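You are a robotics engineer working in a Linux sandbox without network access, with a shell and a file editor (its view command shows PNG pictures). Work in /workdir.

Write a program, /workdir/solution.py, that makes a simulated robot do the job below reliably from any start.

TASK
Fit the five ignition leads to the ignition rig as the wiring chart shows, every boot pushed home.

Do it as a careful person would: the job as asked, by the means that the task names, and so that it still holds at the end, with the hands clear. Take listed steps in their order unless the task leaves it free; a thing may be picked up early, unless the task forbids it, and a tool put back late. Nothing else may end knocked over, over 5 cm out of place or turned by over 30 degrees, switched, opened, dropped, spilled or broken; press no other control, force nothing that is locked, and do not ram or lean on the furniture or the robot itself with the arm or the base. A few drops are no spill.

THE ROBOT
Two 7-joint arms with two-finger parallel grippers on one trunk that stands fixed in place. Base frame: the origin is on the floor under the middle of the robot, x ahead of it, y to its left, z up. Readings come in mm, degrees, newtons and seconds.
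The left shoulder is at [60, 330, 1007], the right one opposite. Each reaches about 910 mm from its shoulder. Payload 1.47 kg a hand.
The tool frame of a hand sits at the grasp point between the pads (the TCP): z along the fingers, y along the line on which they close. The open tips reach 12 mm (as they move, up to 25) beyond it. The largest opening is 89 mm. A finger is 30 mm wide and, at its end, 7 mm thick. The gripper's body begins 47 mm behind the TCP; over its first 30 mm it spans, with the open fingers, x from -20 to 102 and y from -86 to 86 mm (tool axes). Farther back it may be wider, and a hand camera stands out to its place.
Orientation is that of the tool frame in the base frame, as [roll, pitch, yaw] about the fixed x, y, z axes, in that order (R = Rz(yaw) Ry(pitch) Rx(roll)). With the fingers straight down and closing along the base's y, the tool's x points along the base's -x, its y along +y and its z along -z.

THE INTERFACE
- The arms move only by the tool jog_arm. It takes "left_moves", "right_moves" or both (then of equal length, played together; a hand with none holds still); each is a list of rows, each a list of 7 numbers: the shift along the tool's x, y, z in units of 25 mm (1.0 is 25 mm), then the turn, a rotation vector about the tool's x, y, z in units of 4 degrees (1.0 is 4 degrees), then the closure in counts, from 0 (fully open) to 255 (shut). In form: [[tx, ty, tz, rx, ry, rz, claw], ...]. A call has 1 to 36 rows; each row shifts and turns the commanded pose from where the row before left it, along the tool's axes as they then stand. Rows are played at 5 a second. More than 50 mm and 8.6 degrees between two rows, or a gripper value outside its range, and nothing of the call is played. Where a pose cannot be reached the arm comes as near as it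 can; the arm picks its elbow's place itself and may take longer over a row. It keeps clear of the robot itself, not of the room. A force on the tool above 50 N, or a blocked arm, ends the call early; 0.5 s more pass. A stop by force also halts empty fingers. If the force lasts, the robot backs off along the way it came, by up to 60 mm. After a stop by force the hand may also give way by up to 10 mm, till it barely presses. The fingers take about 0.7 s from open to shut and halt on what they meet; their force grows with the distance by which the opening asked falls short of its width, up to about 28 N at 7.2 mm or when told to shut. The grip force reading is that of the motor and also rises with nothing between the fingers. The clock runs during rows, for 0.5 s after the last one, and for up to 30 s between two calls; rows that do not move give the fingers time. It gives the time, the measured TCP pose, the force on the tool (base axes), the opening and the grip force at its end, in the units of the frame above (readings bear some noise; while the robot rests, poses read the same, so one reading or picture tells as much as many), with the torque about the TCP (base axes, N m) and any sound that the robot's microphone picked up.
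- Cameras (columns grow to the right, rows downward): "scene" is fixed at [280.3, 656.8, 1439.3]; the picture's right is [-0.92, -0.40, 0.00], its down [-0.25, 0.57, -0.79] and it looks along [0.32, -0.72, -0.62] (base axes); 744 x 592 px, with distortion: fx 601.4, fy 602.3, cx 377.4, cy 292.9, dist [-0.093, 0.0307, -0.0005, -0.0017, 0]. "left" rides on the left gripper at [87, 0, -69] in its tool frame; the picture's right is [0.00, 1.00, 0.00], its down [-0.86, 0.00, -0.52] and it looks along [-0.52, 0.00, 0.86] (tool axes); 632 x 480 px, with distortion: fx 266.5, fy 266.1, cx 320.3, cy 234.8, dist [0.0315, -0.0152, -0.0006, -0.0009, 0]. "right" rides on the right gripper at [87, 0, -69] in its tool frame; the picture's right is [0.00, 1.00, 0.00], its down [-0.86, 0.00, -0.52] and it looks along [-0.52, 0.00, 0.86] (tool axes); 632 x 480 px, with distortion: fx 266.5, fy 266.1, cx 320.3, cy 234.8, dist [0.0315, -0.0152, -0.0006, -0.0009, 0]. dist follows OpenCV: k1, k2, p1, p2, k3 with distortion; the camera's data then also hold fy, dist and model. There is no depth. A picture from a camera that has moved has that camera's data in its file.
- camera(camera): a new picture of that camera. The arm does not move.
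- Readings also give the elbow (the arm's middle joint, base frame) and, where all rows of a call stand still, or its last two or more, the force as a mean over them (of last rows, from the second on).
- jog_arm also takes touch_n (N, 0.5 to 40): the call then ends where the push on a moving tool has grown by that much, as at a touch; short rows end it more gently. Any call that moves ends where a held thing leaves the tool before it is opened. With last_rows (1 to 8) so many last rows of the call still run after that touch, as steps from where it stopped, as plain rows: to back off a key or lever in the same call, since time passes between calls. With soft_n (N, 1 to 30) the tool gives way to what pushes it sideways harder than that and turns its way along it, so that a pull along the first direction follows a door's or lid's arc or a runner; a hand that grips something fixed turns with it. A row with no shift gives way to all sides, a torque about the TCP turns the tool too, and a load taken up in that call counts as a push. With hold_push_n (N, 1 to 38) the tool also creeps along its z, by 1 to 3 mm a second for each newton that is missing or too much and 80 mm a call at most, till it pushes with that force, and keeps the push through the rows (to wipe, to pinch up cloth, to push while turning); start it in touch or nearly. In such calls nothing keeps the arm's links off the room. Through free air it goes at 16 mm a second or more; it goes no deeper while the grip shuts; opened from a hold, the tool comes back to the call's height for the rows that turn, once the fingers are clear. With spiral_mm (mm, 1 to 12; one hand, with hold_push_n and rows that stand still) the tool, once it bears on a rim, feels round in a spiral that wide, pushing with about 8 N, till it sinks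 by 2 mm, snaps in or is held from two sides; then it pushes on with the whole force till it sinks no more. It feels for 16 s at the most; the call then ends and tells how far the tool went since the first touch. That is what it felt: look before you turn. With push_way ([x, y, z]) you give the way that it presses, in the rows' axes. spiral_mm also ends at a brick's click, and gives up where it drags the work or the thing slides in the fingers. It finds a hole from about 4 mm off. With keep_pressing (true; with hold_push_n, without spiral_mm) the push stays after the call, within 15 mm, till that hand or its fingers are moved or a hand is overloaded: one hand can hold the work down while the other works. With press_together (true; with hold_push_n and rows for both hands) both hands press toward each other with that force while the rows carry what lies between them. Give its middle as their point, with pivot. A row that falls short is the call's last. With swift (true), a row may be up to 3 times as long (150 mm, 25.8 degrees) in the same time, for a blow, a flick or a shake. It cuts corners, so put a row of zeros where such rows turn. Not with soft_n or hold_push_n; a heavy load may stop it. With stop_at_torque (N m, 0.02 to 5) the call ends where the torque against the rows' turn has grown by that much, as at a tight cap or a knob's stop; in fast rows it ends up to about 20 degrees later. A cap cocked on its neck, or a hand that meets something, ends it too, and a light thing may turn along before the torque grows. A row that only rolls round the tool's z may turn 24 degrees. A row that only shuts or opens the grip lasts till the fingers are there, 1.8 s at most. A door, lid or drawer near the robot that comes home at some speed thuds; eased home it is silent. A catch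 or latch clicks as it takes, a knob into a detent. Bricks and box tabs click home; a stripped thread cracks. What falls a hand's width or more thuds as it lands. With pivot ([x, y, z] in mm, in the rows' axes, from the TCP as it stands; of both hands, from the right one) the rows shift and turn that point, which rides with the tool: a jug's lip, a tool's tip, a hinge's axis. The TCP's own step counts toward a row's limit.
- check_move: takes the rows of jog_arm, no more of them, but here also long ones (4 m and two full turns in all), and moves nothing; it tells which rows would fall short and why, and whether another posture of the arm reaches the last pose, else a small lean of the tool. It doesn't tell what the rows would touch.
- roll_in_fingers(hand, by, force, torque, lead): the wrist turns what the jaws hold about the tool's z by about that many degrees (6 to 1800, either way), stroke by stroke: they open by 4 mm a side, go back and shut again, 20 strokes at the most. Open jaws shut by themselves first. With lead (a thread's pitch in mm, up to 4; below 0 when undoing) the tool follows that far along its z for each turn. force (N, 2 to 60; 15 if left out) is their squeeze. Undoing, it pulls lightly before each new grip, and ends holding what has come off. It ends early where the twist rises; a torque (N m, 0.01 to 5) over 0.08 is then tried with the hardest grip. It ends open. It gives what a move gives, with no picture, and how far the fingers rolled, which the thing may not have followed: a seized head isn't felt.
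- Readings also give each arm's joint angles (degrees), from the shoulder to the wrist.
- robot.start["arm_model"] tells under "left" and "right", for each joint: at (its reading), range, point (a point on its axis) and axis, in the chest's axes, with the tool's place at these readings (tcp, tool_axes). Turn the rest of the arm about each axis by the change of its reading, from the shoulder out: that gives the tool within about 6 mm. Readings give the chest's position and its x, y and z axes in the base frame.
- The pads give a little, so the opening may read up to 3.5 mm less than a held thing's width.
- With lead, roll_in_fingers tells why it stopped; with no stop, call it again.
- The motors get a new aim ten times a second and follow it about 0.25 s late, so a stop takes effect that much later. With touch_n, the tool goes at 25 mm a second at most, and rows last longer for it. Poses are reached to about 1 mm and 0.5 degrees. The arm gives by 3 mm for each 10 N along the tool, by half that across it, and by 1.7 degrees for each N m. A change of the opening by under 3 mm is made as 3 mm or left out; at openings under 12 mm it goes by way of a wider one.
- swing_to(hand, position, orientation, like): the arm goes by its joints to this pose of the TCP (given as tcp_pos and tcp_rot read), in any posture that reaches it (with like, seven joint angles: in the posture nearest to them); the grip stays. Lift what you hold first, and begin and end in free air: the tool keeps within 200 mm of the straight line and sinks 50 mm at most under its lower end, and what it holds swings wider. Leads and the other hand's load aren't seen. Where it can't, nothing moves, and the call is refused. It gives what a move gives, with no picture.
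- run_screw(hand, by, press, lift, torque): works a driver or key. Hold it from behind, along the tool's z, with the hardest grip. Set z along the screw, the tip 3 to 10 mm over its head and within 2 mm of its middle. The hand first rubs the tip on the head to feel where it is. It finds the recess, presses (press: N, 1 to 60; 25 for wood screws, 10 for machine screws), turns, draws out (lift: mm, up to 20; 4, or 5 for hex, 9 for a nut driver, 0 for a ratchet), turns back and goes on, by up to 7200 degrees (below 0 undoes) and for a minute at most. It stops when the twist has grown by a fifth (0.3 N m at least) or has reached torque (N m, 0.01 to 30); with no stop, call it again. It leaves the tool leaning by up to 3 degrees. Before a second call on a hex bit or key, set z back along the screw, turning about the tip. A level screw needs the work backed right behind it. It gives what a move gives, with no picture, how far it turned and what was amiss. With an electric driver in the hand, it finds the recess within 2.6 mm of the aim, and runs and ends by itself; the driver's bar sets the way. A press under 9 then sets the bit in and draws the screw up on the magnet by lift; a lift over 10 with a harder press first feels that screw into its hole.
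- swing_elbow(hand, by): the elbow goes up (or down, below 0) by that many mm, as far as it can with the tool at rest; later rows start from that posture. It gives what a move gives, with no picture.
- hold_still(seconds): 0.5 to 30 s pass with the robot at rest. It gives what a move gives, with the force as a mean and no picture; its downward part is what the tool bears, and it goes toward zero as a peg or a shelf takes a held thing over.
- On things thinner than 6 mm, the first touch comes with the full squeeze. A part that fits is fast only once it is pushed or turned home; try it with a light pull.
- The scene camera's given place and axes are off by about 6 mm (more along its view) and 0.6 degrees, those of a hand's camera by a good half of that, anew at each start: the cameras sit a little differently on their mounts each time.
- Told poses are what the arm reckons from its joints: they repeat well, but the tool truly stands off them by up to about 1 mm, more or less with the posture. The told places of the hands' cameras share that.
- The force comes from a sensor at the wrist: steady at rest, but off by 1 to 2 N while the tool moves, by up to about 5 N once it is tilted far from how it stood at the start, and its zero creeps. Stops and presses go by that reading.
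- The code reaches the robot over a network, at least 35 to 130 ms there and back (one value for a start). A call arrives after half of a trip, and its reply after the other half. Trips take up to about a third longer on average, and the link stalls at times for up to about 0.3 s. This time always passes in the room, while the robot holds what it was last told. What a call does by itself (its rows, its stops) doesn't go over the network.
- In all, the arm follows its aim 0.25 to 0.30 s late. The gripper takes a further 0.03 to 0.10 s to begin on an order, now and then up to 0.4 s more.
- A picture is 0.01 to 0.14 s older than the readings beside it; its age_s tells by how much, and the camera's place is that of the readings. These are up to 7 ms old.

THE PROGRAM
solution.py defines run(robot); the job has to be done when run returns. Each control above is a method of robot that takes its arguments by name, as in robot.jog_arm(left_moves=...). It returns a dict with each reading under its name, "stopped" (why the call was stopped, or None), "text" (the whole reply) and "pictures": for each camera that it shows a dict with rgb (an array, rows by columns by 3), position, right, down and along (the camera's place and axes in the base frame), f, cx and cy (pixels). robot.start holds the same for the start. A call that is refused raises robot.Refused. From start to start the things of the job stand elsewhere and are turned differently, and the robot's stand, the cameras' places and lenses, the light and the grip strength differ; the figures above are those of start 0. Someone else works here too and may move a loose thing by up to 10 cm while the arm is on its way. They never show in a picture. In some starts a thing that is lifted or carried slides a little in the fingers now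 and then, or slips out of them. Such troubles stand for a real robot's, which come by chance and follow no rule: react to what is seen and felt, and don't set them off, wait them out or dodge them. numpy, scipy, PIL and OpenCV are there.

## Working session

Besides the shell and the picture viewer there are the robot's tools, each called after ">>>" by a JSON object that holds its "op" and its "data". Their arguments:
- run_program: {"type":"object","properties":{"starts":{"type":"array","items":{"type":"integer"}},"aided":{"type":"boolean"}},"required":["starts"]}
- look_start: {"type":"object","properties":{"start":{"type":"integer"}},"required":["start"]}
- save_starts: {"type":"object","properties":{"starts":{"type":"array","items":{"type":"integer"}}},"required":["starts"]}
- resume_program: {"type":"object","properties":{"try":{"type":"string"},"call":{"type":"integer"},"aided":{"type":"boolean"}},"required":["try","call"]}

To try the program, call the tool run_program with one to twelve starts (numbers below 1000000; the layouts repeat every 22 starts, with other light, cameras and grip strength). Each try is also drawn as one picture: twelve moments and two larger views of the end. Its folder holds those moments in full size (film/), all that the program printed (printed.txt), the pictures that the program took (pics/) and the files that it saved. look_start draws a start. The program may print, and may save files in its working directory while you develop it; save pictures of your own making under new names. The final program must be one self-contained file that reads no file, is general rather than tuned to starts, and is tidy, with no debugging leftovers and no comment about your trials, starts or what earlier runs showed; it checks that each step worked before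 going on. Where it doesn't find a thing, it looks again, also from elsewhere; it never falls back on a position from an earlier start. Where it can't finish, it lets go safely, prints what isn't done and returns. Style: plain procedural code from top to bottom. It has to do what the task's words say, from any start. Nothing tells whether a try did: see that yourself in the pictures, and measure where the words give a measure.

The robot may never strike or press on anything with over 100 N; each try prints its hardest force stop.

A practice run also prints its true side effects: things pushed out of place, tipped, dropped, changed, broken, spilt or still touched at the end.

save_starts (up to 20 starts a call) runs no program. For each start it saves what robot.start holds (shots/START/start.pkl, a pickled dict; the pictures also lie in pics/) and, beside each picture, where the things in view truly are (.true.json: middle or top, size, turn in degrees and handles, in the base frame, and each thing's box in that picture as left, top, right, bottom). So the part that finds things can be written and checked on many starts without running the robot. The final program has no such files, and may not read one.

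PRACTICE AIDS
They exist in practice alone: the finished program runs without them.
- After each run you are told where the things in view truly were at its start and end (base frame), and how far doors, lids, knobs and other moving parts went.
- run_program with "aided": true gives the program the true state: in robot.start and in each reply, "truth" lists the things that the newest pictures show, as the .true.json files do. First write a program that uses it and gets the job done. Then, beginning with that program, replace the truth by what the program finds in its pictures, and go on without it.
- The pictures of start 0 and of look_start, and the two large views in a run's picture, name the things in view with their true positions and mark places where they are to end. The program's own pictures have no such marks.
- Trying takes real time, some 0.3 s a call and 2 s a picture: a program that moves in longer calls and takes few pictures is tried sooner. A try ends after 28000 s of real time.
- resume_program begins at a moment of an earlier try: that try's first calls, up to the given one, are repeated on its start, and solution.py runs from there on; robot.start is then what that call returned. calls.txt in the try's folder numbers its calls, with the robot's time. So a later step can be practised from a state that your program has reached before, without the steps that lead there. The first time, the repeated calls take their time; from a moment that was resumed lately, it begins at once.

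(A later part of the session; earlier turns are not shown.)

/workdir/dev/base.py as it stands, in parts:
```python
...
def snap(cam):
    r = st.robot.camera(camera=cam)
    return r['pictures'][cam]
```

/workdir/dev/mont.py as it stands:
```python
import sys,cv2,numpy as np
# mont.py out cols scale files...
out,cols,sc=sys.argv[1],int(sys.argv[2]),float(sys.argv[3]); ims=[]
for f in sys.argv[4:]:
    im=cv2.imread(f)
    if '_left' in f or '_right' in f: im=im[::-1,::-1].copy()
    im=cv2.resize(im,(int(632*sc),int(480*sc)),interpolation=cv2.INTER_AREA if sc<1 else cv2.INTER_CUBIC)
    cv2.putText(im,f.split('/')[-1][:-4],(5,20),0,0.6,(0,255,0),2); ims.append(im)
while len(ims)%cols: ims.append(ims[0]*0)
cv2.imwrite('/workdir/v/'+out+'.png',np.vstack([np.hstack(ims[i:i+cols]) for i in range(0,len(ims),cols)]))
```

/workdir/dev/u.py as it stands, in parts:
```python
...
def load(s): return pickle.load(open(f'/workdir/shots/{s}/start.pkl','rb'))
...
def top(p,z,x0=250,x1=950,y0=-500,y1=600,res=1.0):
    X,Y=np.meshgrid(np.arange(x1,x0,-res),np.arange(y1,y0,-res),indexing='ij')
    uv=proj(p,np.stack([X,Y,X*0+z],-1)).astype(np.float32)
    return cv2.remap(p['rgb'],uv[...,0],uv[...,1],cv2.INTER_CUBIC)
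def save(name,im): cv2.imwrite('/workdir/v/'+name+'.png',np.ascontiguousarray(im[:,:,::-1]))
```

>>> {"op": "resume_program", "data": {"try": "005_start3", "call": 47, "aided": true}}

```text
start 3: the program ran to its end; ended at 101 s after 64 calls; force stops 0; side effects: none; picture: runs/006_start3/film.png
truly, at the start (base frame, mm): plug lead middle [316.0, 24.0, 744.0]; long boot middle [319.0, 298.0, 748.0], turned -1.0 degrees; short boot middle [307.0, -239.0, 747.0], turned -1.0 degrees; plug lead middle [491.0, -82.0, 744.0]; long boot middle [502.0, 192.0, 748.0], turned -3.0 degrees; short boot middle [474.0, -345.0, 747.0], turned -3.0 degrees; plug lead middle [392.0, 32.0, 744.0]; long boot middle [413.0, 305.0, 748.0], turned -5.0 degrees; short boot middle [366.0, -231.0, 747.0], turned -5.0 degrees; plug lead middle [445.0, 28.0, 744.0]; long boot middle [460.0, 301.0, 748.0], turned -4.0 degrees; short boot middle [425.0, -235.0, 747.0], turned -4.0 degrees; coil lead middle [524.0, -132.0, 744.0]; short boot middle [525.0, 36.0, 747.0], turned -1.0 degrees; short boot middle [520.0, -301.0, 747.0], turned -1.0 degrees
truly, at the end (base frame, mm): plug lead middle [316.0, 24.0, 744.0]; long boot middle [319.0, 298.0, 748.0], turned -1.0 degrees; short boot middle [307.0, -239.0, 747.0], turned -1.0 degrees; plug lead middle [491.0, -82.0, 744.0]; long boot middle [502.0, 192.0, 748.0], turned -3.0 degrees; short boot middle [474.0, -345.0, 747.0], turned -3.0 degrees; plug lead middle [392.0, 32.0, 744.0]; long boot middle [413.0, 305.0, 748.0], turned -5.0 degrees; short boot middle [366.0, -231.0, 747.0], turned -5.0 degrees; plug lead middle [430.0, 126.0, 772.0]; long boot middle [557.0, 260.0, 798.0], turned -88.0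 degrees; short boot middle [560.0, -5.0, 798.0], turned 87.0 degrees; coil lead middle [524.0, -132.0, 744.0]; short boot middle [525.0, 36.0, 747.0], turned -1.0 degrees; short boot middle [520.0, -301.0, 747.0], turned -1.0 degrees; wiring chart middle [825.0, 64.0, 873.0], turned -90.0 degrees
, 817.3] F [0.1, 0.0, 0.0] T [0.0, 0.0, -0.01] w 15.6  
[('long boot', [557.0, 260.0, 798.0], -88.0, 91), ('short boot', [531.0, -6.0, 800.0], 90.0, 90)]
push 79.5 r [534.2, -5.5, 817.4] F [0.1, -0.1, -0.2] T [0.02, -0.01, -0.01] w 15.6  
push 80.7 r [536.3, -6.1, 817.2] F [0.3, -0.1, 0.0] T [0.02, 0.03, -0.01] w 15.6  
push 81.5 r [538.5, -6.3, 817.1] F [-0.1, 0.0, -0.3] T [0.0, -0.03, -0.01] w 15.1  
push 82.3 r [540.5, -6.3, 816.7] F [0.2, -0.1, -0.2] T [0.02, 0.01, 0.0] w 15.1  
push 83.1 r [542.0, -5.7, 817.5] F [-1.3, 0.2, -0.3] T [0.04, 0.04, 0.0] w 15.1  
push 84.0 r [542.6, -5.5, 816.8] F [-3.4, 0.3, -0.6] T [0.04, 0.11, 0.0] w 15.1  
push 84.8 r [543.0, -5.5, 816.6] F [-7.3, 0.1, -0.9] T [0.03, 0.15, -0.02] w 15.1  
push 85.6 r [546.5, -5.0, 815.5] F [-3.0, 1.9, -2.7] T [0.02, 0.13, 0.04] w 15.1  
push 86.4 r [547.7, -5.2, 815.8] F [-4.2, 1.4, -2.7] T [0.03, 0.14, 0.02] w 15.1  
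push 87.3 r [548.6, -5.1, 815.8] F [-7.0, 0.1, -2.1] T [0.01, 0.14, 0.0] w 15.1  
push 88.1 r [549.8, -5.3, 815.6] F [-9.7, -1.9, -1.1] T [-0.02, 0.22, -0.05] w 15.1  
push 88.9 r [550.6, -5.4, 815.9] F [-13.4, -2.9, -0.4] T [-0.04, 0.23, -0.08] w 15.1  
push 89.8 r [552.2, -5.2, 815.9] F [-11.8, -2.4, -0.8] T [-0.01, 0.22, -0.06] w 15.1  
push 90.6 r [554.5, -5.3, 815.8] F [-12.2, -1.8, -0.9] T [-0.02, 0.25, -0.05] w 15.1  ['heard: snap']
push 91.4 r [554.5, -5.2, 815.8] F [-14.9, -3.7, 0.0] T [-0.01, 0.23, -0.12] w 15.1  
push 92.2 r [554.5, -5.2, 815.8] F [-20.2, -5.4, 1.2] T [-0.06, 0.17, -0.21] w 15.1  
push 93.0 r [554.5, -5.1, 815.9] F [-25.1, -7.2, 2.1] T [-0.11, 0.19, -0.29] w 15.1  
push 93.8 r [554.6, -5.0, 815.9] F [-30.0, -9.5, 3.5] T [-0.11, 0.22, -0.34] w 15.1  
push 94.6 r [554.6, -5.0, 815.9] F [-34.8, -11.6, 4.7] T [-0.16, 0.24, -0.37] w 15.6  
push 95.4 r [554.7, -4.9, 816.0] F [-38.1, -14.1, 6.1] T [-0.21, 0.27, -0.38] w 15.6  
[('long boot', [557.0, 260.0, 798.0], -88.0, 91), ('short boot', [560.0, -5.0, 798.0], 86.0, 89)]
grip 97.4 r [554.7, -5.0, 816.0] F [-0.1, -0.1, 0.2] T [0.02, -0.01, 0.0] w 24.0  
[('long boot', [557.0, 260.0, 798.0], -88.0, 91), ('short boot', [560.0, -5.0, 798.0], 87.0, 89)]
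go 98.6 r [571.6, -6.5, 867.9] F [0.1, 0.0, 0.0] T [0.01, 0.01, -0.01] w 24.0  
[('long boot', [557.0, 260.0, 798.0], -88.0, 91), ('short boot', [560.0, -5.0, 798.0], 87.0, 89)]
go 101.1 r [450.4, -99.4, 949.3] F [0.6, 0.4, 0.0] T [-0.04, 0.08, 0.0] w 24.0  
[('long boot', [557.0, 260.0, 798.0], -88.0, 91), ('short boot', [560.0, -5.0, 798.0], 87.0, 89)]
```

```bash
cd /workdir; head -32 runs/006_start3/printed.txt | cut -c1-170;  python3 dev/mont.py b 3 1 $(ls runs/006_start3/pics/*.png | tail -13 | sed -n '3p;5p;6p;8p;10p;13p')
```

```text
push 46.1 l [542.2, 261.5, 818.8] F [-22.2, -0.5, 8.5] T [-0.02, 0.01, 0.02] w 16.3  
push 47.0 l [546.4, 261.7, 818.7] F [-15.9, -0.9, 5.4] T [-0.03, 0.03, 0.0] w 16.3  ['heard: snap']
push 47.8 l [546.7, 261.6, 818.7] F [-19.3, -0.2, 5.7] T [-0.04, -0.07, 0.02] w 16.3  
push 48.6 l [546.7, 261.6, 818.8] F [-24.7, 0.2, 8.1] T [-0.05, -0.15, 0.08] w 16.3  
push 49.4 l [546.8, 261.6, 818.8] F [-27.5, -0.3, 9.3] T [-0.02, -0.11, 0.09] w 16.8  
push 50.2 l [547.2, 261.3, 818.3] F [-32.8, -0.2, 11.4] T [0.02, 0.03, 0.1] w 16.8  
push 51.0 l [547.7, 261.3, 817.8] F [-36.2, -0.1, 12.9] T [0.02, 0.15, 0.12] w 16.8  
[('long boot', [557.0, 260.0, 798.0], -91.0, 90)]
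pull 51.9 l [547.7, 261.4, 817.8] F [-32.4, -0.5, 11.6] T [0.04, 0.19, 0.16] w 16.8  
pull 52.7 l [547.7, 261.4, 817.8] F [-27.3, -0.7, 9.3] T [0.01, 0.26, 0.17] w 16.8  
pull 53.5 l [547.7, 261.4, 817.7] F [-20.8, -1.2, 5.0] T [-0.01, 0.33, 0.16] w 16.8  
pull 54.3 l [547.7, 261.5, 817.7] F [-18.7, -1.8, 3.9] T [-0.03, 0.34, 0.15] w 16.8  
pull 55.1 l [547.6, 261.6, 817.6] F [-12.1, -1.3, 1.1] T [-0.04, 0.35, 0.06] w 16.8  
pull 55.9 l [547.5, 261.6, 817.5] F [-7.7, -2.5, -1.0] T [-0.07, 0.28, 0.03] w 16.8  
pull 56.8 l [547.4, 261.6, 817.4] F [-4.6, -2.4, -2.3] T [-0.04, 0.27, 0.03] w 16.8  
pull 57.6 l [547.2, 261.7, 817.3] F [-0.2, -2.7, -4.6] T [-0.04, 0.23, 0.01] w 16.8  
[('long boot', [557.0, 260.0, 798.0], -88.0, 91)]
grip 59.1 l [547.3, 261.7, 817.3] F [-0.4, 0.2, 0.0] T [-0.02, -0.06, 0.0] w 25.6  
[('long boot', [557.0, 260.0, 798.0], -88.0, 91)]
go 60.1 l [546.1, 261.9, 869.3] F [0.0, 0.1, -0.2] T [0.0, 0.0, 0.0] w 25.6  
[('long boot', [557.0, 260.0, 798.0], -88.0, 91)]
go 61.8 l [450.6, 300.5, 949.6] F [-0.2, 0.2, -0.1] T [-0.02, -0.04, 0.01] w 25.6  
[('long boot', [557.0, 260.0, 798.0], -88.0, 91)]
go 63.2 r [329.7, -199.6, 949.9] F [0.1, -0.2, 0.1] T [0.04, 0.02, 0.0] w 0.0  
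go 66.5 r [426.8, -162.4, 830.6] F [0.1, 0.0, 0.1] T [0.0, 0.02, 0.0] w 40.0  
go 70.2 r [425.8, -161.0, 764.2] F [0.2, 0.2, 0.7] T [0.02, 0.07, -0.01] w 40.0 stopped in row 8 (right hand): the force on the tool changed by as much as was asked; the 
go 71.0 r [427.1, -163.1, 765.3] F [0.3, 0.2, 0.2] T [-0.02, 0.04, 0.0] w 40.0  
grip 72.2 r [427.1, -163.1, 765.3] F [0.3, -0.2, 0.2] T [0.01, 0.05, 0.0] w 15.1  
dz 18.299999999999955
go 74.1 r [425.8, -162.1, 830.5] F [0.3, 0.1, -0.2] T [-0.01, 0.04, 0.0] w 15.1  
go 78.6 r [524.5, -5.7, 817.3] F [0.1, 0.0, 0.0] T [0.0, 0.0, -0.01] w 15.6  
[('long boot', [557.0, 260.0, 798.0], -88.0, 91), ('short boot', [531.0, -6.0, 800.0], 90.0, 90)]
```

View /workdir/v/b.png

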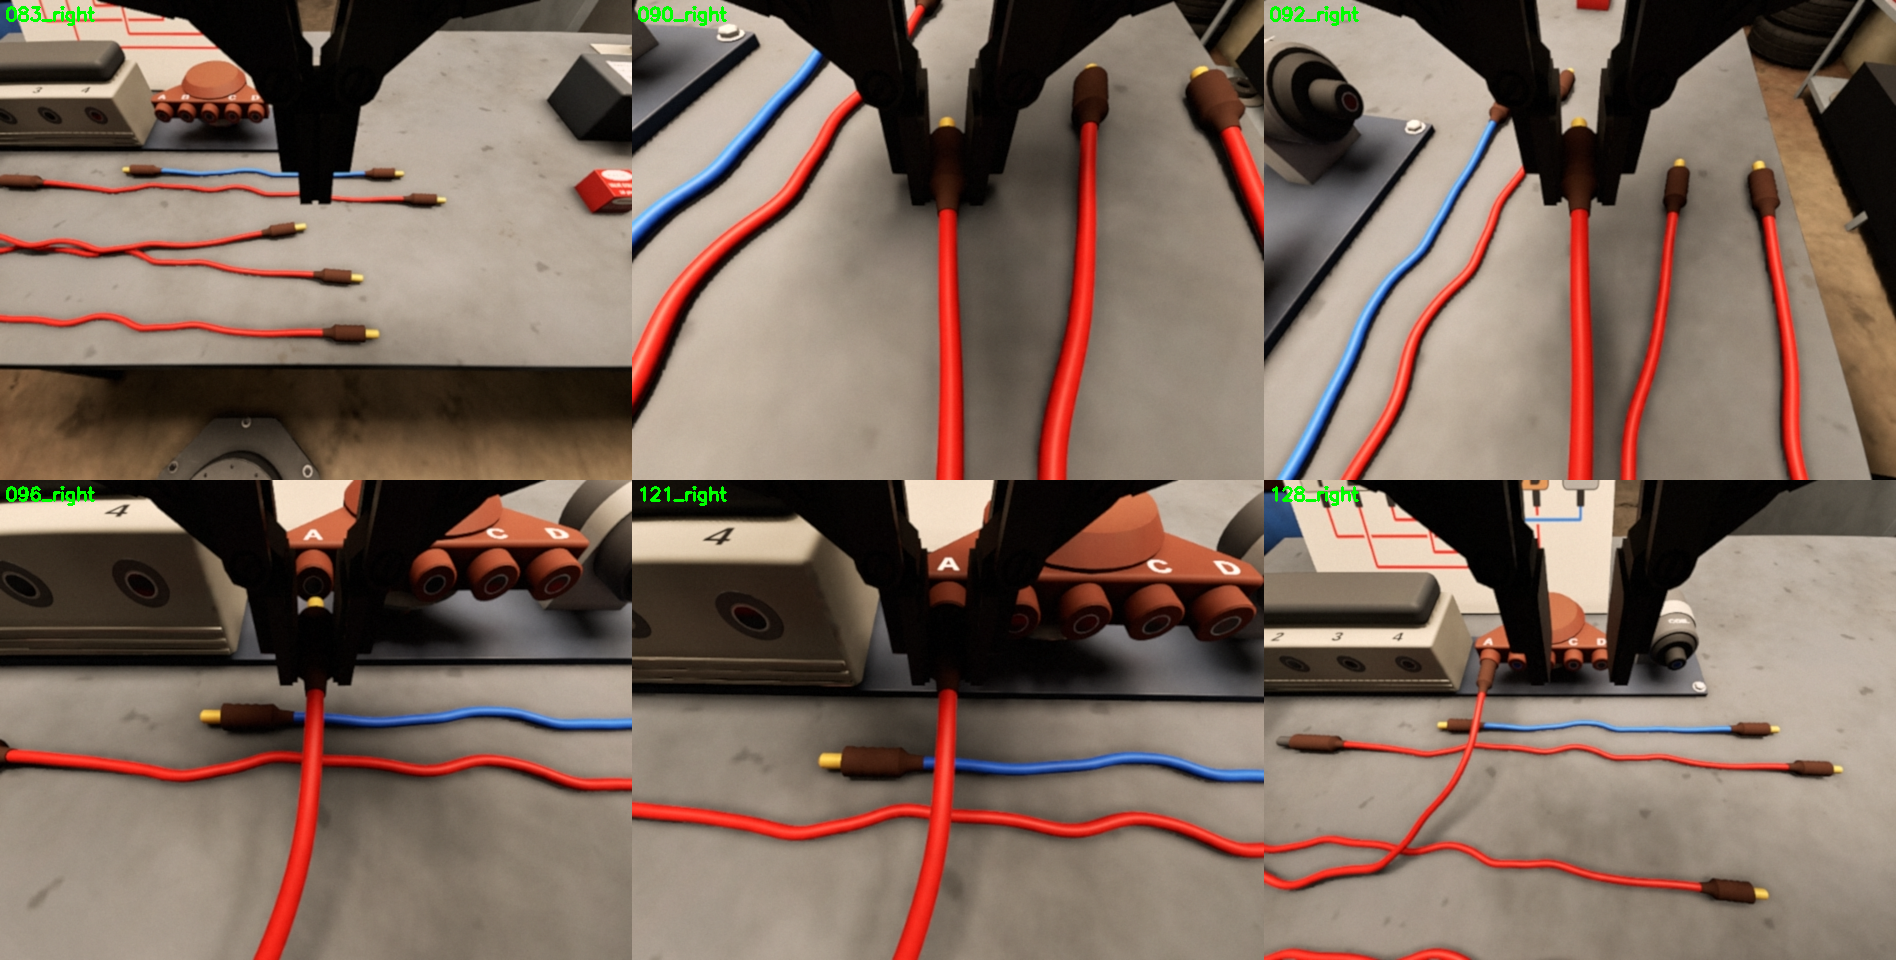

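```bash
cd /workdir/dev; cat > t7.py <<'E'
from u import *
tiles=[]
for s in range(40):
    d=load(s); out=[]
    for c in ['left','right']:
        p=d['pictures'][c]; im=top(p,815,450,950,-450,450,2.0).astype(np.float32)
        t=top(p,740,350,600,-200,300,4.0).reshape(-1,3).astype(np.float32); t=t[t.min(1)>60]; w=np.median(t,0)
        n=im/w; R,G,B=n[...,0],n[...,1],n[...,2]
        m=((R>1.45*G)&(R>0.6)&(G>0.22)&(R<3.2*G)&(G<1.9*B)).astype(np.uint8)
        dt=cv2.distanceTransform(cv2.morphologyEx(m,cv2.MORPH_CLOSE,np.ones((3,3))),cv2.DIST_L2,5); a,b=np.unravel_index(dt.argmax(),dt.shape)
        out.append((950-2*a,450-2*b,round(float(dt.max())*2)))
        if s<22 and c=='right':
            v=im.astype(np.uint8).copy(); cv2.circle(v,(b,a),int(dt.max()),(0,255,0)); cv2.putText(v,str(s),(5,20),0,.7,(0,255,0),2); tiles.append(v)
    print(s,[tuple(map(int,o)) for o in out],w)
while len(tiles)%4: tiles.append(tiles[0]*0)
save('a',np.vstack([np.hstack(tiles[i:i+4]) for i in range(0,len(tiles),4)]))
E
python3 t7.py
```

```text
0 [(762, -210, 12), (770, -170, 39)] [170. 152. 144.]
1 [(708, -134, 23), (720, -120, 41)] [170. 161. 155.]
2 [(626, -116, 42), (624, -118, 41)] [160. 151. 142.]
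3 [(616, -62, 36), (626, -68, 41)] [182. 162. 147.]
4 [(620, -70, 33), (620, -76, 35)] [148. 145. 145.]
5 [(628, -12, 41), (634, -16, 42)] [169. 152. 141.]
6 [(648, -156, 12), (664, -120, 41)] [171. 160. 156.]
7 [(608, -4, 36), (618, -16, 40)] [148. 146. 145.]
8 [(708, -120, 24), (730, -110, 44)] [136. 134. 139.]
9 [(664, -80, 21), (678, -66, 42)] [182. 173. 164.]
10 [(726, -16, 42), (724, -14, 41)] [164.  153.5 149. ]
11 [(746, -156, 11), (772, -116, 41)] [171. 158. 143.]
12 [(704, 70, 13), (718, 36, 41)] [193. 168. 154.]
13 [(632, 36, 42), (626, 32, 41)] [184. 172. 172.]
14 [(698, 88, 12), (720, 28, 42)] [191. 174. 170.]
15 [(674, -76, 33), (682, -66, 42)] [182. 172. 160.]
16 [(720, -40, 17), (726, -48, 30)] [202. 193. 184.]
17 [(704, -84, 24), (724, -64, 42)] [167. 158. 150.]
18 [(652, -138, 12), (674, -114, 42)] [174. 166. 161.]
19 [(528, -162, 8), (766, -118, 39)] [178. 163. 157.]
20 [(640, -152, 12), (662, -120, 40)] [155. 148. 150.]
21 [(654, -32, 16), (672, -18, 41)] [210. 187. 177.]
22 [(542, 436, 11), (768, -164, 40)] [184. 172. 162.]
23 [(702, -72, 13), (750, -110, 26)] [182. 177. 175.]
24 [(614, -130, 27), (622, -128, 35)] [162. 156. 159.]
25 [(628, -66, 42), (622, -66, 42)] [163. 155. 151.]
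26 [(616, -36, 17), (624, -70, 41)] [169. 151. 141.]
27 [(624, -32, 30), (616, -18, 40)] [183. 161. 148.]
28 [(650, -70, 14), (676, -112, 42)] [155.5 151.  148. ]
29 [(624, -10, 42), (622, -16, 41)] [152. 134. 127.]
30 [(712, -132, 23), (720, -112, 40)] [175. 162. 163.]
31 [(660, -66, 26), (666, -70, 38)] [215. 193. 182.]
32 [(694, 26, 12), (726, -22, 36)] [172. 159. 149.]
33 [(752, -136, 14), (772, -116, 39)] [182. 159. 148.]
34 [(710, 64, 16), (710, 16, 28)] [192. 178. 168.]
35 [(616, 30, 32), (628, 34, 42)] [188. 184. 187.]
36 [(696, 78, 12), (724, 36, 42)] [167. 160. 155.]
37 [(668, -82, 24), (674, -70, 41)] [169. 166. 167.]
38 [(692, -92, 11), (718, -66, 39)] [187. 176. 168.]
39 [(676, -114, 8), (736, -68, 42)] [178. 162. 149.]
```

View /workdir/v/a.png

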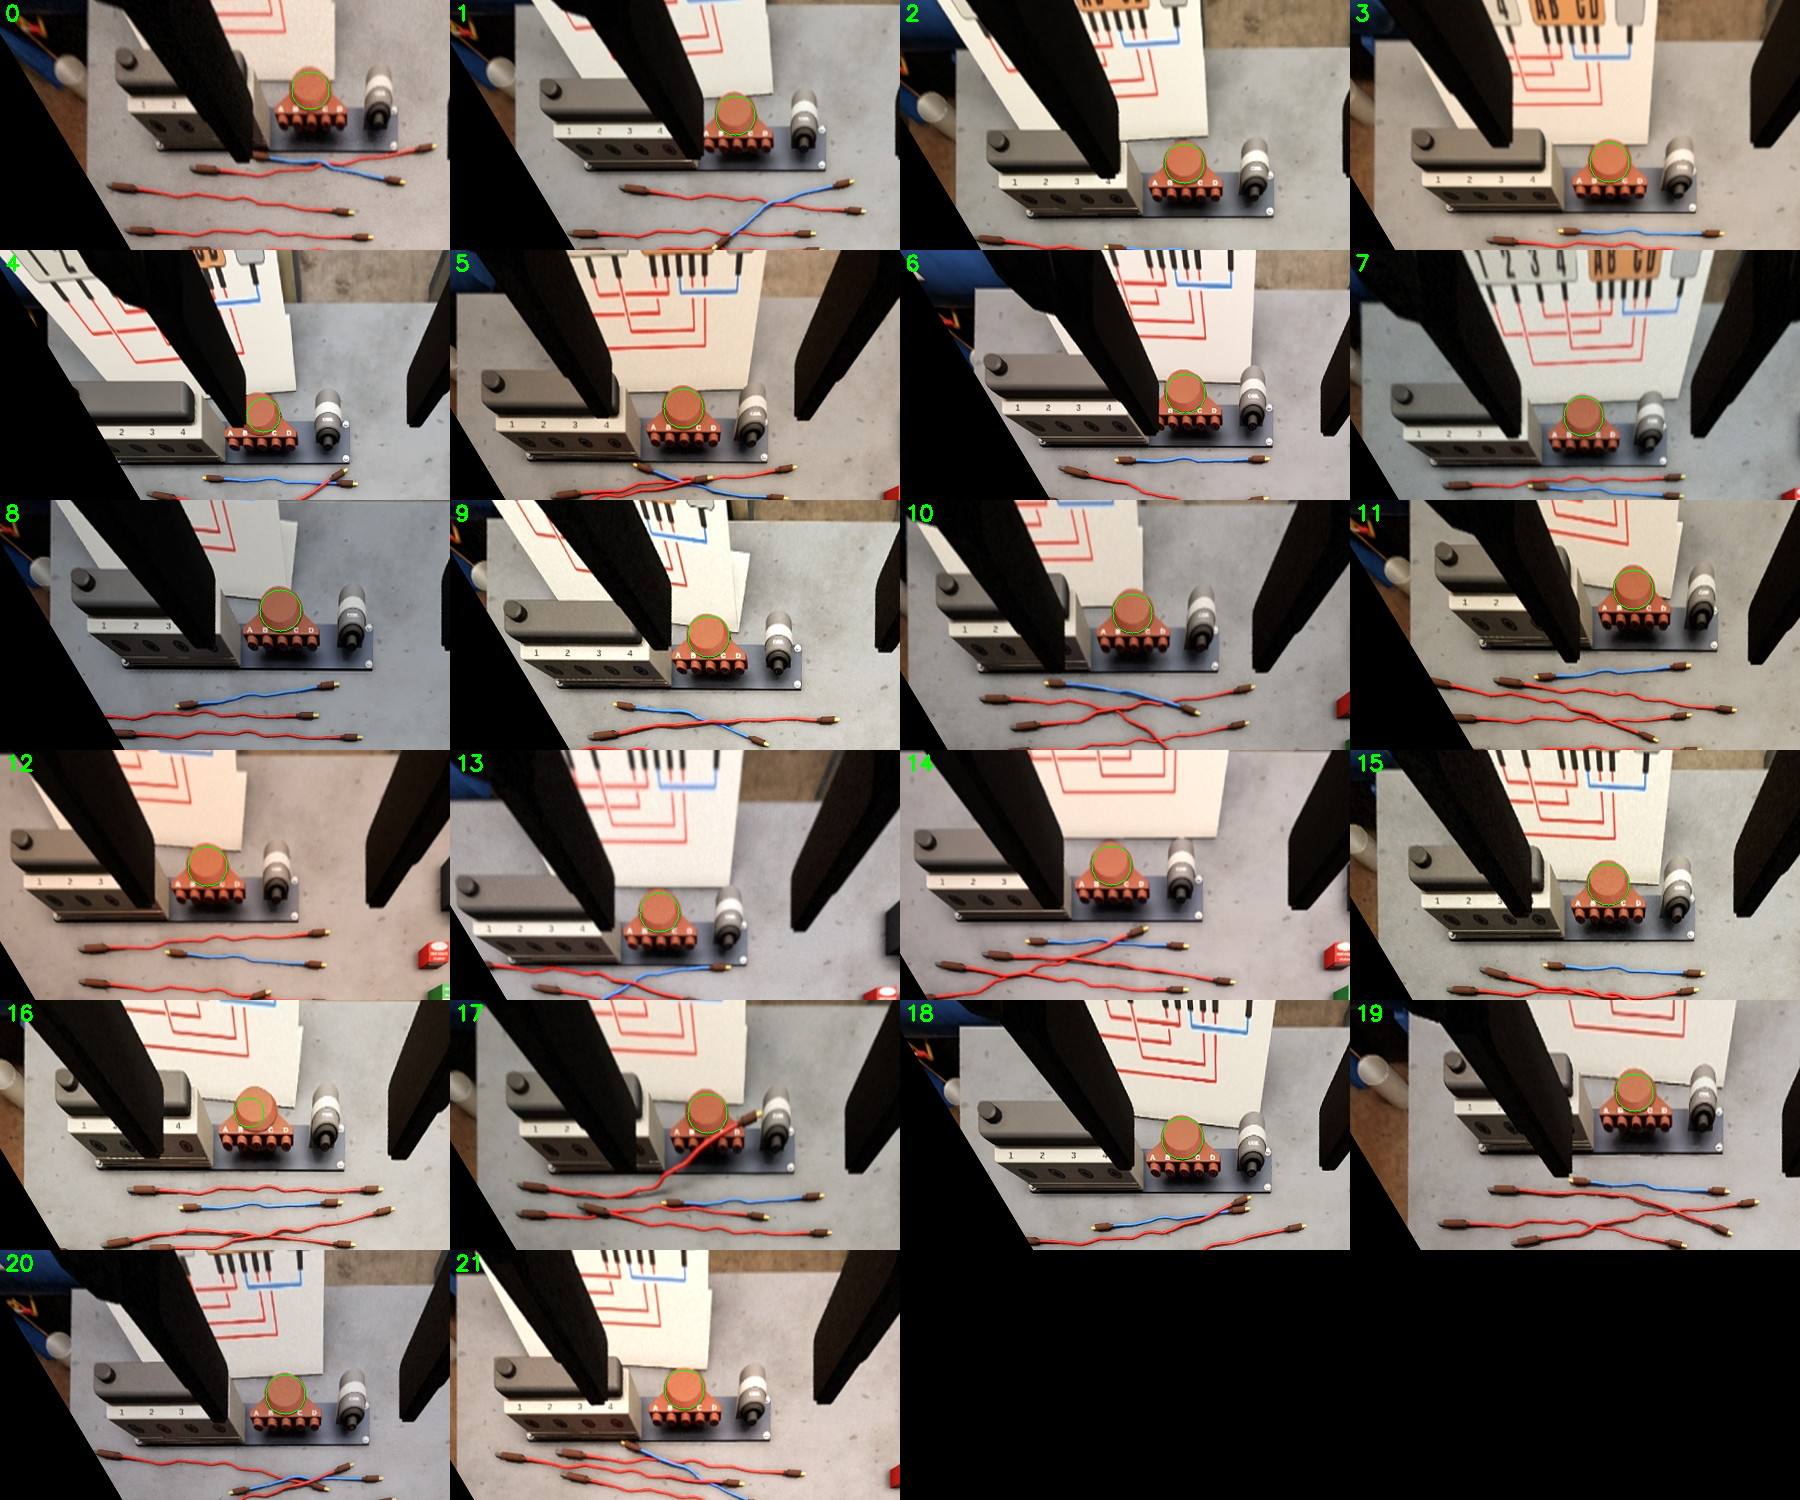

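```bash
cd /workdir; cat > dev/base.py <<'E'
import numpy as np
import cv2
from scipy.spatial.transform import Rotation as Rot
HANDS=('left','right')
def pose(r, hand):
    return np.array(r[hand + "_tcp_pos"], float), Rot.from_euler("xyz", r[hand + "_tcp_rot"], degrees=True).as_matrix()
def tool(yaw=0.0, lean=0.0, roll=0.0):
    return Rot.from_euler("ZXY", [yaw, roll, -lean], degrees=True).as_matrix() @ np.diag([-1.0, 1.0, -1.0])
def claw_for(w): return float(np.clip((88.8-w)/0.349,0,255))
class S: pass
st = S()
def init(robot):
    st.robot = robot; st.r = robot.start
    st.claw = {h: 0 if robot.start[h+'_width']>80 else 255 for h in HANDS}
    st.aim = {h: pose(st.r,h) for h in HANDS}
def show(tag, hand):
    r = st.r
    extra=[l for l in r['text'].split('\n') if not l.startswith(('t:','left','right','chest','stopped'))]
    print(tag, r['t'], hand[0], r[hand+'_tcp_pos'], r[hand+'_tcp_rot'], 'F', r[hand+'_contact_force'], 'T', r[hand+'_wrist_torque'], 'w', r[hand+'_width'], 'j7',r[hand+'_joint angles'][6],(r['stopped'] or '')[:90], extra or '')
def move(goals, step=45.0, turn=8.0, still=0, ease=True, **kw):
    n=1; plan={}
    for h,(p1,R1) in goals.items():
        p,R=st.aim[h]; R1=R if R1 is None else R1; p1=np.array(p1,float)
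        rv=Rot.from_matrix(R.T@R1).as_rotvec(); plan[h]=(p,R,p1,R1,rv)
        n=max(n,int(np.ceil(np.linalg.norm(p1-p)/step)),int(np.ceil(np.degrees(np.linalg.norm(rv))/turn)))
    w=np.r_[0.4,np.ones(n),0.4] if ease and n>1 else np.ones(n)
    f=np.r_[0,np.cumsum(w)/w.sum(),np.ones(still)]
    rows={h:[[float(v) for v in (*((R@Rot.from_rotvec(rv*a).as_matrix()).T@(p1-p)*(b-a)/25),*(np.degrees(rv)*(b-a)/4),st.claw[h])] for a,b in zip(f[:-1],f[1:])] for h,(p,R,p1,R1,rv) in plan.items()}
    for i in range(0,len(f)-1,36):
        st.r=st.robot.jog_arm(**{h+'_moves':rows[h][i:i+36] for h in rows},**kw)
        if st.r['stopped']: break
    for h,(p,R,p1,R1,rv) in plan.items():
        q,Q=pose(st.r,h)
        if st.r['stopped']: st.aim[h]=(q,Q)
        else: st.aim[h]=(p1+0.3*(q-p1),R1@Rot.from_rotvec(0.3*Rot.from_matrix(R1.T@Q).as_rotvec()).as_matrix())
        show('go',h)
    return st.r
def go(hand,p,R=None,w=None,**kw):
    if w is not None: st.claw[hand]=claw_for(w)
    return move({hand:(p,R)},**kw)
def grip(hand, w):
    st.claw[hand] = claw_for(w)
    st.r = st.robot.jog_arm(**{hand + "_moves": [[0,0,0,0,0,0,st.claw[hand]]]})
    show('grip', hand)
import pickle
st.n=0
def snap(cam,tag=''):
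    r = st.robot.camera(camera=cam)
    st.n+=1
    r['tag']=tag; r['cam']=cam
    pickle.dump(r,open(f'snap{st.n:03d}.pkl','wb'))
    return r['pictures'][cam]
def boots(r):
    t=r.get('truth')
    if isinstance(t,dict): t=t['things']
    return [(b['name'],b['centre'],b.get('yaw'),b.get('tilt')) for b in t if 'boot' in b['name']]
E
cat > dev/e4.py <<'E'
def run(robot):
    init(robot)
    go('right',[420,-300,980],tool(0))
    go('left',[490,262,880],tool(90),w=27)
    for z in (870,850,830,815,800,790,780,772,765.5):
        go('left',[493,262,z],tool(90))
        go('left',[560,262,z],touch_n=2.5,step=5,ease=False); print('PROBE',z,st.r['left_tcp_pos'],st.r['left_contact_force'],st.r['left_wrist_torque'])
        go('left',[493,262,z],tool(90))
    go('left',[493,262,900],tool(90))
    go('left',[480,262,900],tool(0),w=89)
    for hand,y in (('left',170),('right',-90)):
        for dx,dy,z,R in ((-50,0,865,tool(0,20)),(-30,30,900,tool(0,0)),(-90,-40,840,tool(25 if hand=='left' else -25,30)),(-60,50,880,tool(-15 if hand=='left' else 15,10,-25)),(-60,-50,880,tool(0,10,25)),(-130,0,900,tool(0,30)),(-60,-100,865,tool(0,20)),(-60,90,865,tool(0,20))):
            go(hand,[570+dx,y+dy,z],R,still=2); snap(hand,'rig')
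        go(hand,[570,y,1000],tool(0,-20),still=2); snap(hand,'top')
        go(hand,[420,y+(150 if hand=='left' else -150),980],tool(0,-10),still=2); snap(hand,'over')
    go('right',[480,-100,950],tool(-90),w=27)
    go('left',[400,130,1000],tool(0,0,-70),still=2); snap('left','env')
    grip('right',16); snap('left','env')
    grip('right',40); snap('left','env')
    go('right',[480,-100,950],tool(0),w=27,still=2); snap('left','env')
E
cat dev/base.py dev/e4.py > solution.py
```

```text
(no output)
```

>>> {"op": "run_program", "data": {"starts": [25], "aided": true}}

```text
start 25: the program ran to its end; ended at 114 s after 80 calls; force stops 0; side effects: none; picture: runs/007_start25/film.png
truly, at the start (base frame, mm): plug lead middle [316.0, 24.0, 744.0]; long boot middle [319.0, 298.0, 748.0], turned -1.0 degrees; short boot middle [307.0, -239.0, 747.0], turned -1.0 degrees; plug lead middle [491.0, -82.0, 744.0]; long boot middle [502.0, 192.0, 748.0], turned -3.0 degrees; short boot middle [474.0, -345.0, 747.0], turned -3.0 degrees; plug lead middle [392.0, 32.0, 744.0]; long boot middle [413.0, 305.0, 748.0], turned -5.0 degrees; short boot middle [366.0, -231.0, 747.0], turned -5.0 degrees; plug lead middle [445.0, 28.0, 744.0]; long boot middle [460.0, 301.0, 748.0], turned -4.0 degrees; short boot middle [425.0, -235.0, 747.0], turned -4.0 degrees; coil lead middle [524.0, -132.0, 744.0]; short boot middle [525.0, 36.0, 747.0], turned -1.0 degrees; short boot middle [520.0, -301.0, 747.0], turned -1.0 degrees
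truly, at the end (base frame, mm): plug lead middle [316.0, 24.0, 744.0]; long boot middle [319.0, 298.0, 748.0], turned -1.0 degrees; short boot middle [307.0, -239.0, 747.0], turned -1.0 degrees; plug lead middle [491.0, -82.0, 744.0]; long boot middle [502.0, 192.0, 748.0], turned -3.0 degrees; short boot middle [474.0, -345.0, 747.0], turned -3.0 degrees; plug lead middle [392.0, 32.0, 744.0]; long boot middle [413.0, 305.0, 748.0], turned -5.0 degrees; short boot middle [366.0, -231.0, 747.0], turned -5.0 degrees; plug lead middle [445.0, 28.0, 744.0]; short boot middle [425.0, -235.0, 747.0], turned -4.0 degrees; coil lead middle [524.0, -132.0, 744.0]; short boot middle [525.0, 36.0, 747.0], turned -1.0 degrees; short boot middle [520.0, -301.0, 747.0], turned -1.0 degrees; wiring chart middle [825.0, 64.0, 873.0], turned -90.0 degrees
 59.7 l [510.2, 219.9, 879.5] [-154.8, 9.2, 169.3] F [-0.3, -0.2, -0.3] T [0.01, -0.04, 0.02] w 88.5 j7 -169.2  
go 62.6 l [510.4, 119.9, 880.9] [154.6, 9.0, 175.9] F [0.2, 0.2, -0.3] T [-0.02, 0.02, 0.0] w 88.5 j7 -116.0  
go 65.0 l [439.9, 169.2, 899.5] [179.7, 29.9, 179.8] F [-0.1, 0.0, -0.5] T [0.0, -0.04, 0.01] w 88.5 j7 -97.9  
go 67.1 l [510.4, 69.7, 865.4] [-179.9, 20.3, -179.9] F [0.0, 0.2, -0.1] T [-0.03, -0.02, 0.0] w 88.5 j7 -105.4  
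go 69.6 l [509.8, 259.8, 864.7] [179.9, 20.0, 180.0] F [-0.1, 0.1, -0.2] T [-0.01, -0.03, -0.01] w 88.5 j7 -128.4  
go 72.3 l [570.0, 170.3, 999.9] [-179.8, -19.9, -179.9] F [-0.2, -0.2, 0.3] T [0.02, -0.06, -0.01] w 88.5 j7 -142.9  
go 74.8 l [420.7, 320.6, 980.5] [-179.9, -10.0, 179.9] F [0.1, -0.1, 0.0] T [0.0, 0.01, 0.0] w 88.5 j7 -151.3  
go 77.5 r [520.3, -90.3, 864.3] [180.0, 20.0, 179.8] F [0.0, -0.3, -0.2] T [0.03, -0.02, 0.02] w 88.8 j7 -138.1  
go 79.6 r [540.0, -60.4, 900.0] [180.0, -0.1, 179.9] F [0.2, -0.2, -0.1] T [0.03, 0.02, -0.01] w 88.8 j7 -156.8  
go 82.1 r [480.2, -130.2, 839.8] [179.8, 30.2, 155.0] F [0.4, -0.1, 0.1] T [0.0, 0.06, 0.0] w 88.8 j7 -78.5  
go 84.8 r [510.1, -39.6, 879.5] [-154.5, 9.0, -160.5] F [-0.2, -0.6, -0.3] T [0.06, -0.04, 0.03] w 88.8 j7 -143.1  
go 89.1 r [509.5, -139.8, 880.3] [154.8, 9.2, 175.6] F [0.3, 0.0, 0.3] T [-0.01, 0.05, 0.02] w 88.8 j7 -138.8  
go 91.4 r [440.0, -90.4, 899.6] [-179.9, 29.9, -179.8] F [0.1, -0.2, -0.2] T [0.03, -0.01, 0.02] w 88.8 j7 -96.0  
go 93.5 r [509.8, -190.4, 865.2] [180.0, 20.0, -179.9] F [0.0, -0.5, -0.2] T [0.07, -0.02, 0.03] w 88.8 j7 -143.2  
go 96.0 r [510.2, 0.0, 864.7] [180.0, 20.0, -179.9] F [0.6, -0.5, 0.0] T [0.06, 0.07, 0.02] w 88.8 j7 -147.7  
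go 98.7 r [570.0, -89.6, 1000.6] [179.9, -19.8, -179.9] F [0.2, -0.3, -0.1] T [0.06, 0.04, 0.0] w 88.8 j7 -169.7  
go 101.2 r [419.7, -239.9, 980.7] [-179.9, -10.1, 179.8] F [0.5, -0.2, -0.2] T [0.05, 0.08, 0.0] w 88.8 j7 -156.5  
go 104.7 r [480.1, -99.8, 949.8] [180.0, -0.2, 90.0] F [0.1, -0.2, 0.1] T [0.04, 0.02, 0.0] w 26.9 j7 -63.7  
go 107.9 l [399.7, 130.3, 1000.6] [-110.0, -0.1, 180.0] F [-0.4, 0.2, 0.1] T [0.01, -0.03, 0.05] w 88.5 j7 -158.6  
grip 109.0 r [480.2, -99.9, 950.0] [180.0, -0.2, 90.0] F [0.4, -0.2, -0.1] T [0.05, 0.05, 0.0] w 16.0 j7 -63.7  
grip 110.1 r [480.2, -99.9, 950.0] [180.0, -0.2, 90.0] F [0.3, -0.4, -0.2] T [0.07, 0.03, 0.0] w 40.0 j7 -63.7  
go 114.0 r [479.8, -100.0, 950.5] [179.8, -0.2, 179.9] F [0.2, -0.4, 0.0] T [0.07, 0.03, 0.0] w 26.9 j7 -153.4
```

```bash
cd /workdir; grep PROBE runs/007_start25/printed.txt; ls runs/007_start25 | tr '\n' ' '; python3 dev/mont.py b 2 1.4 $(ls runs/007_start25/pics/*.png | tail -4)
```

```text
PROBE 870 [560.0, 261.3, 869.7] [0.4, 0.0, -0.3] [-0.01, 0.05, 0.0]
PROBE 850 [560.1, 262.0, 849.7] [0.3, -0.1, 0.2] [0.0, 0.04, 0.0]
PROBE 830 [542.5, 262.4, 829.8] [-0.8, 0.1, 0.4] [-0.01, -0.01, 0.01]
PROBE 815 [542.4, 261.8, 815.0] [-0.5, -0.4, 0.2] [0.01, -0.02, -0.01]
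PROBE 800 [529.4, 261.9, 799.0] [0.1, 0.2, 0.0] [-0.05, 0.02, 0.0]
PROBE 790 [521.7, 261.9, 790.6] [0.1, 0.1, 0.0] [-0.01, 0.02, 0.01]
PROBE 780 [508.0, 262.3, 782.1] [-1.0, -0.4, 3.5] [0.0, -0.25, -0.01]
PROBE 772 [505.0, 261.7, 770.2] [-0.5, -0.2, 0.4] [0.02, -0.03, 0.0]
PROBE 765.5 [505.5, 262.3, 765.9] [0.0, -0.3, 0.1] [0.04, 0.0, 0.0]
calls.txt film film.png pics printed.txt snap001.pkl snap002.pkl snap003.pkl snap004.pkl snap005.pkl snap006.pkl snap007.pkl snap008.pkl snap009.pkl snap010.pkl snap011.pkl snap012.pkl snap013.pkl snap014.pkl snap015.pkl snap016.pkl snap017.pkl snap018.pkl snap019.pkl snap020.pkl snap021.pkl snap022.pkl snap023.pkl snap024.pkl solution.py 
```

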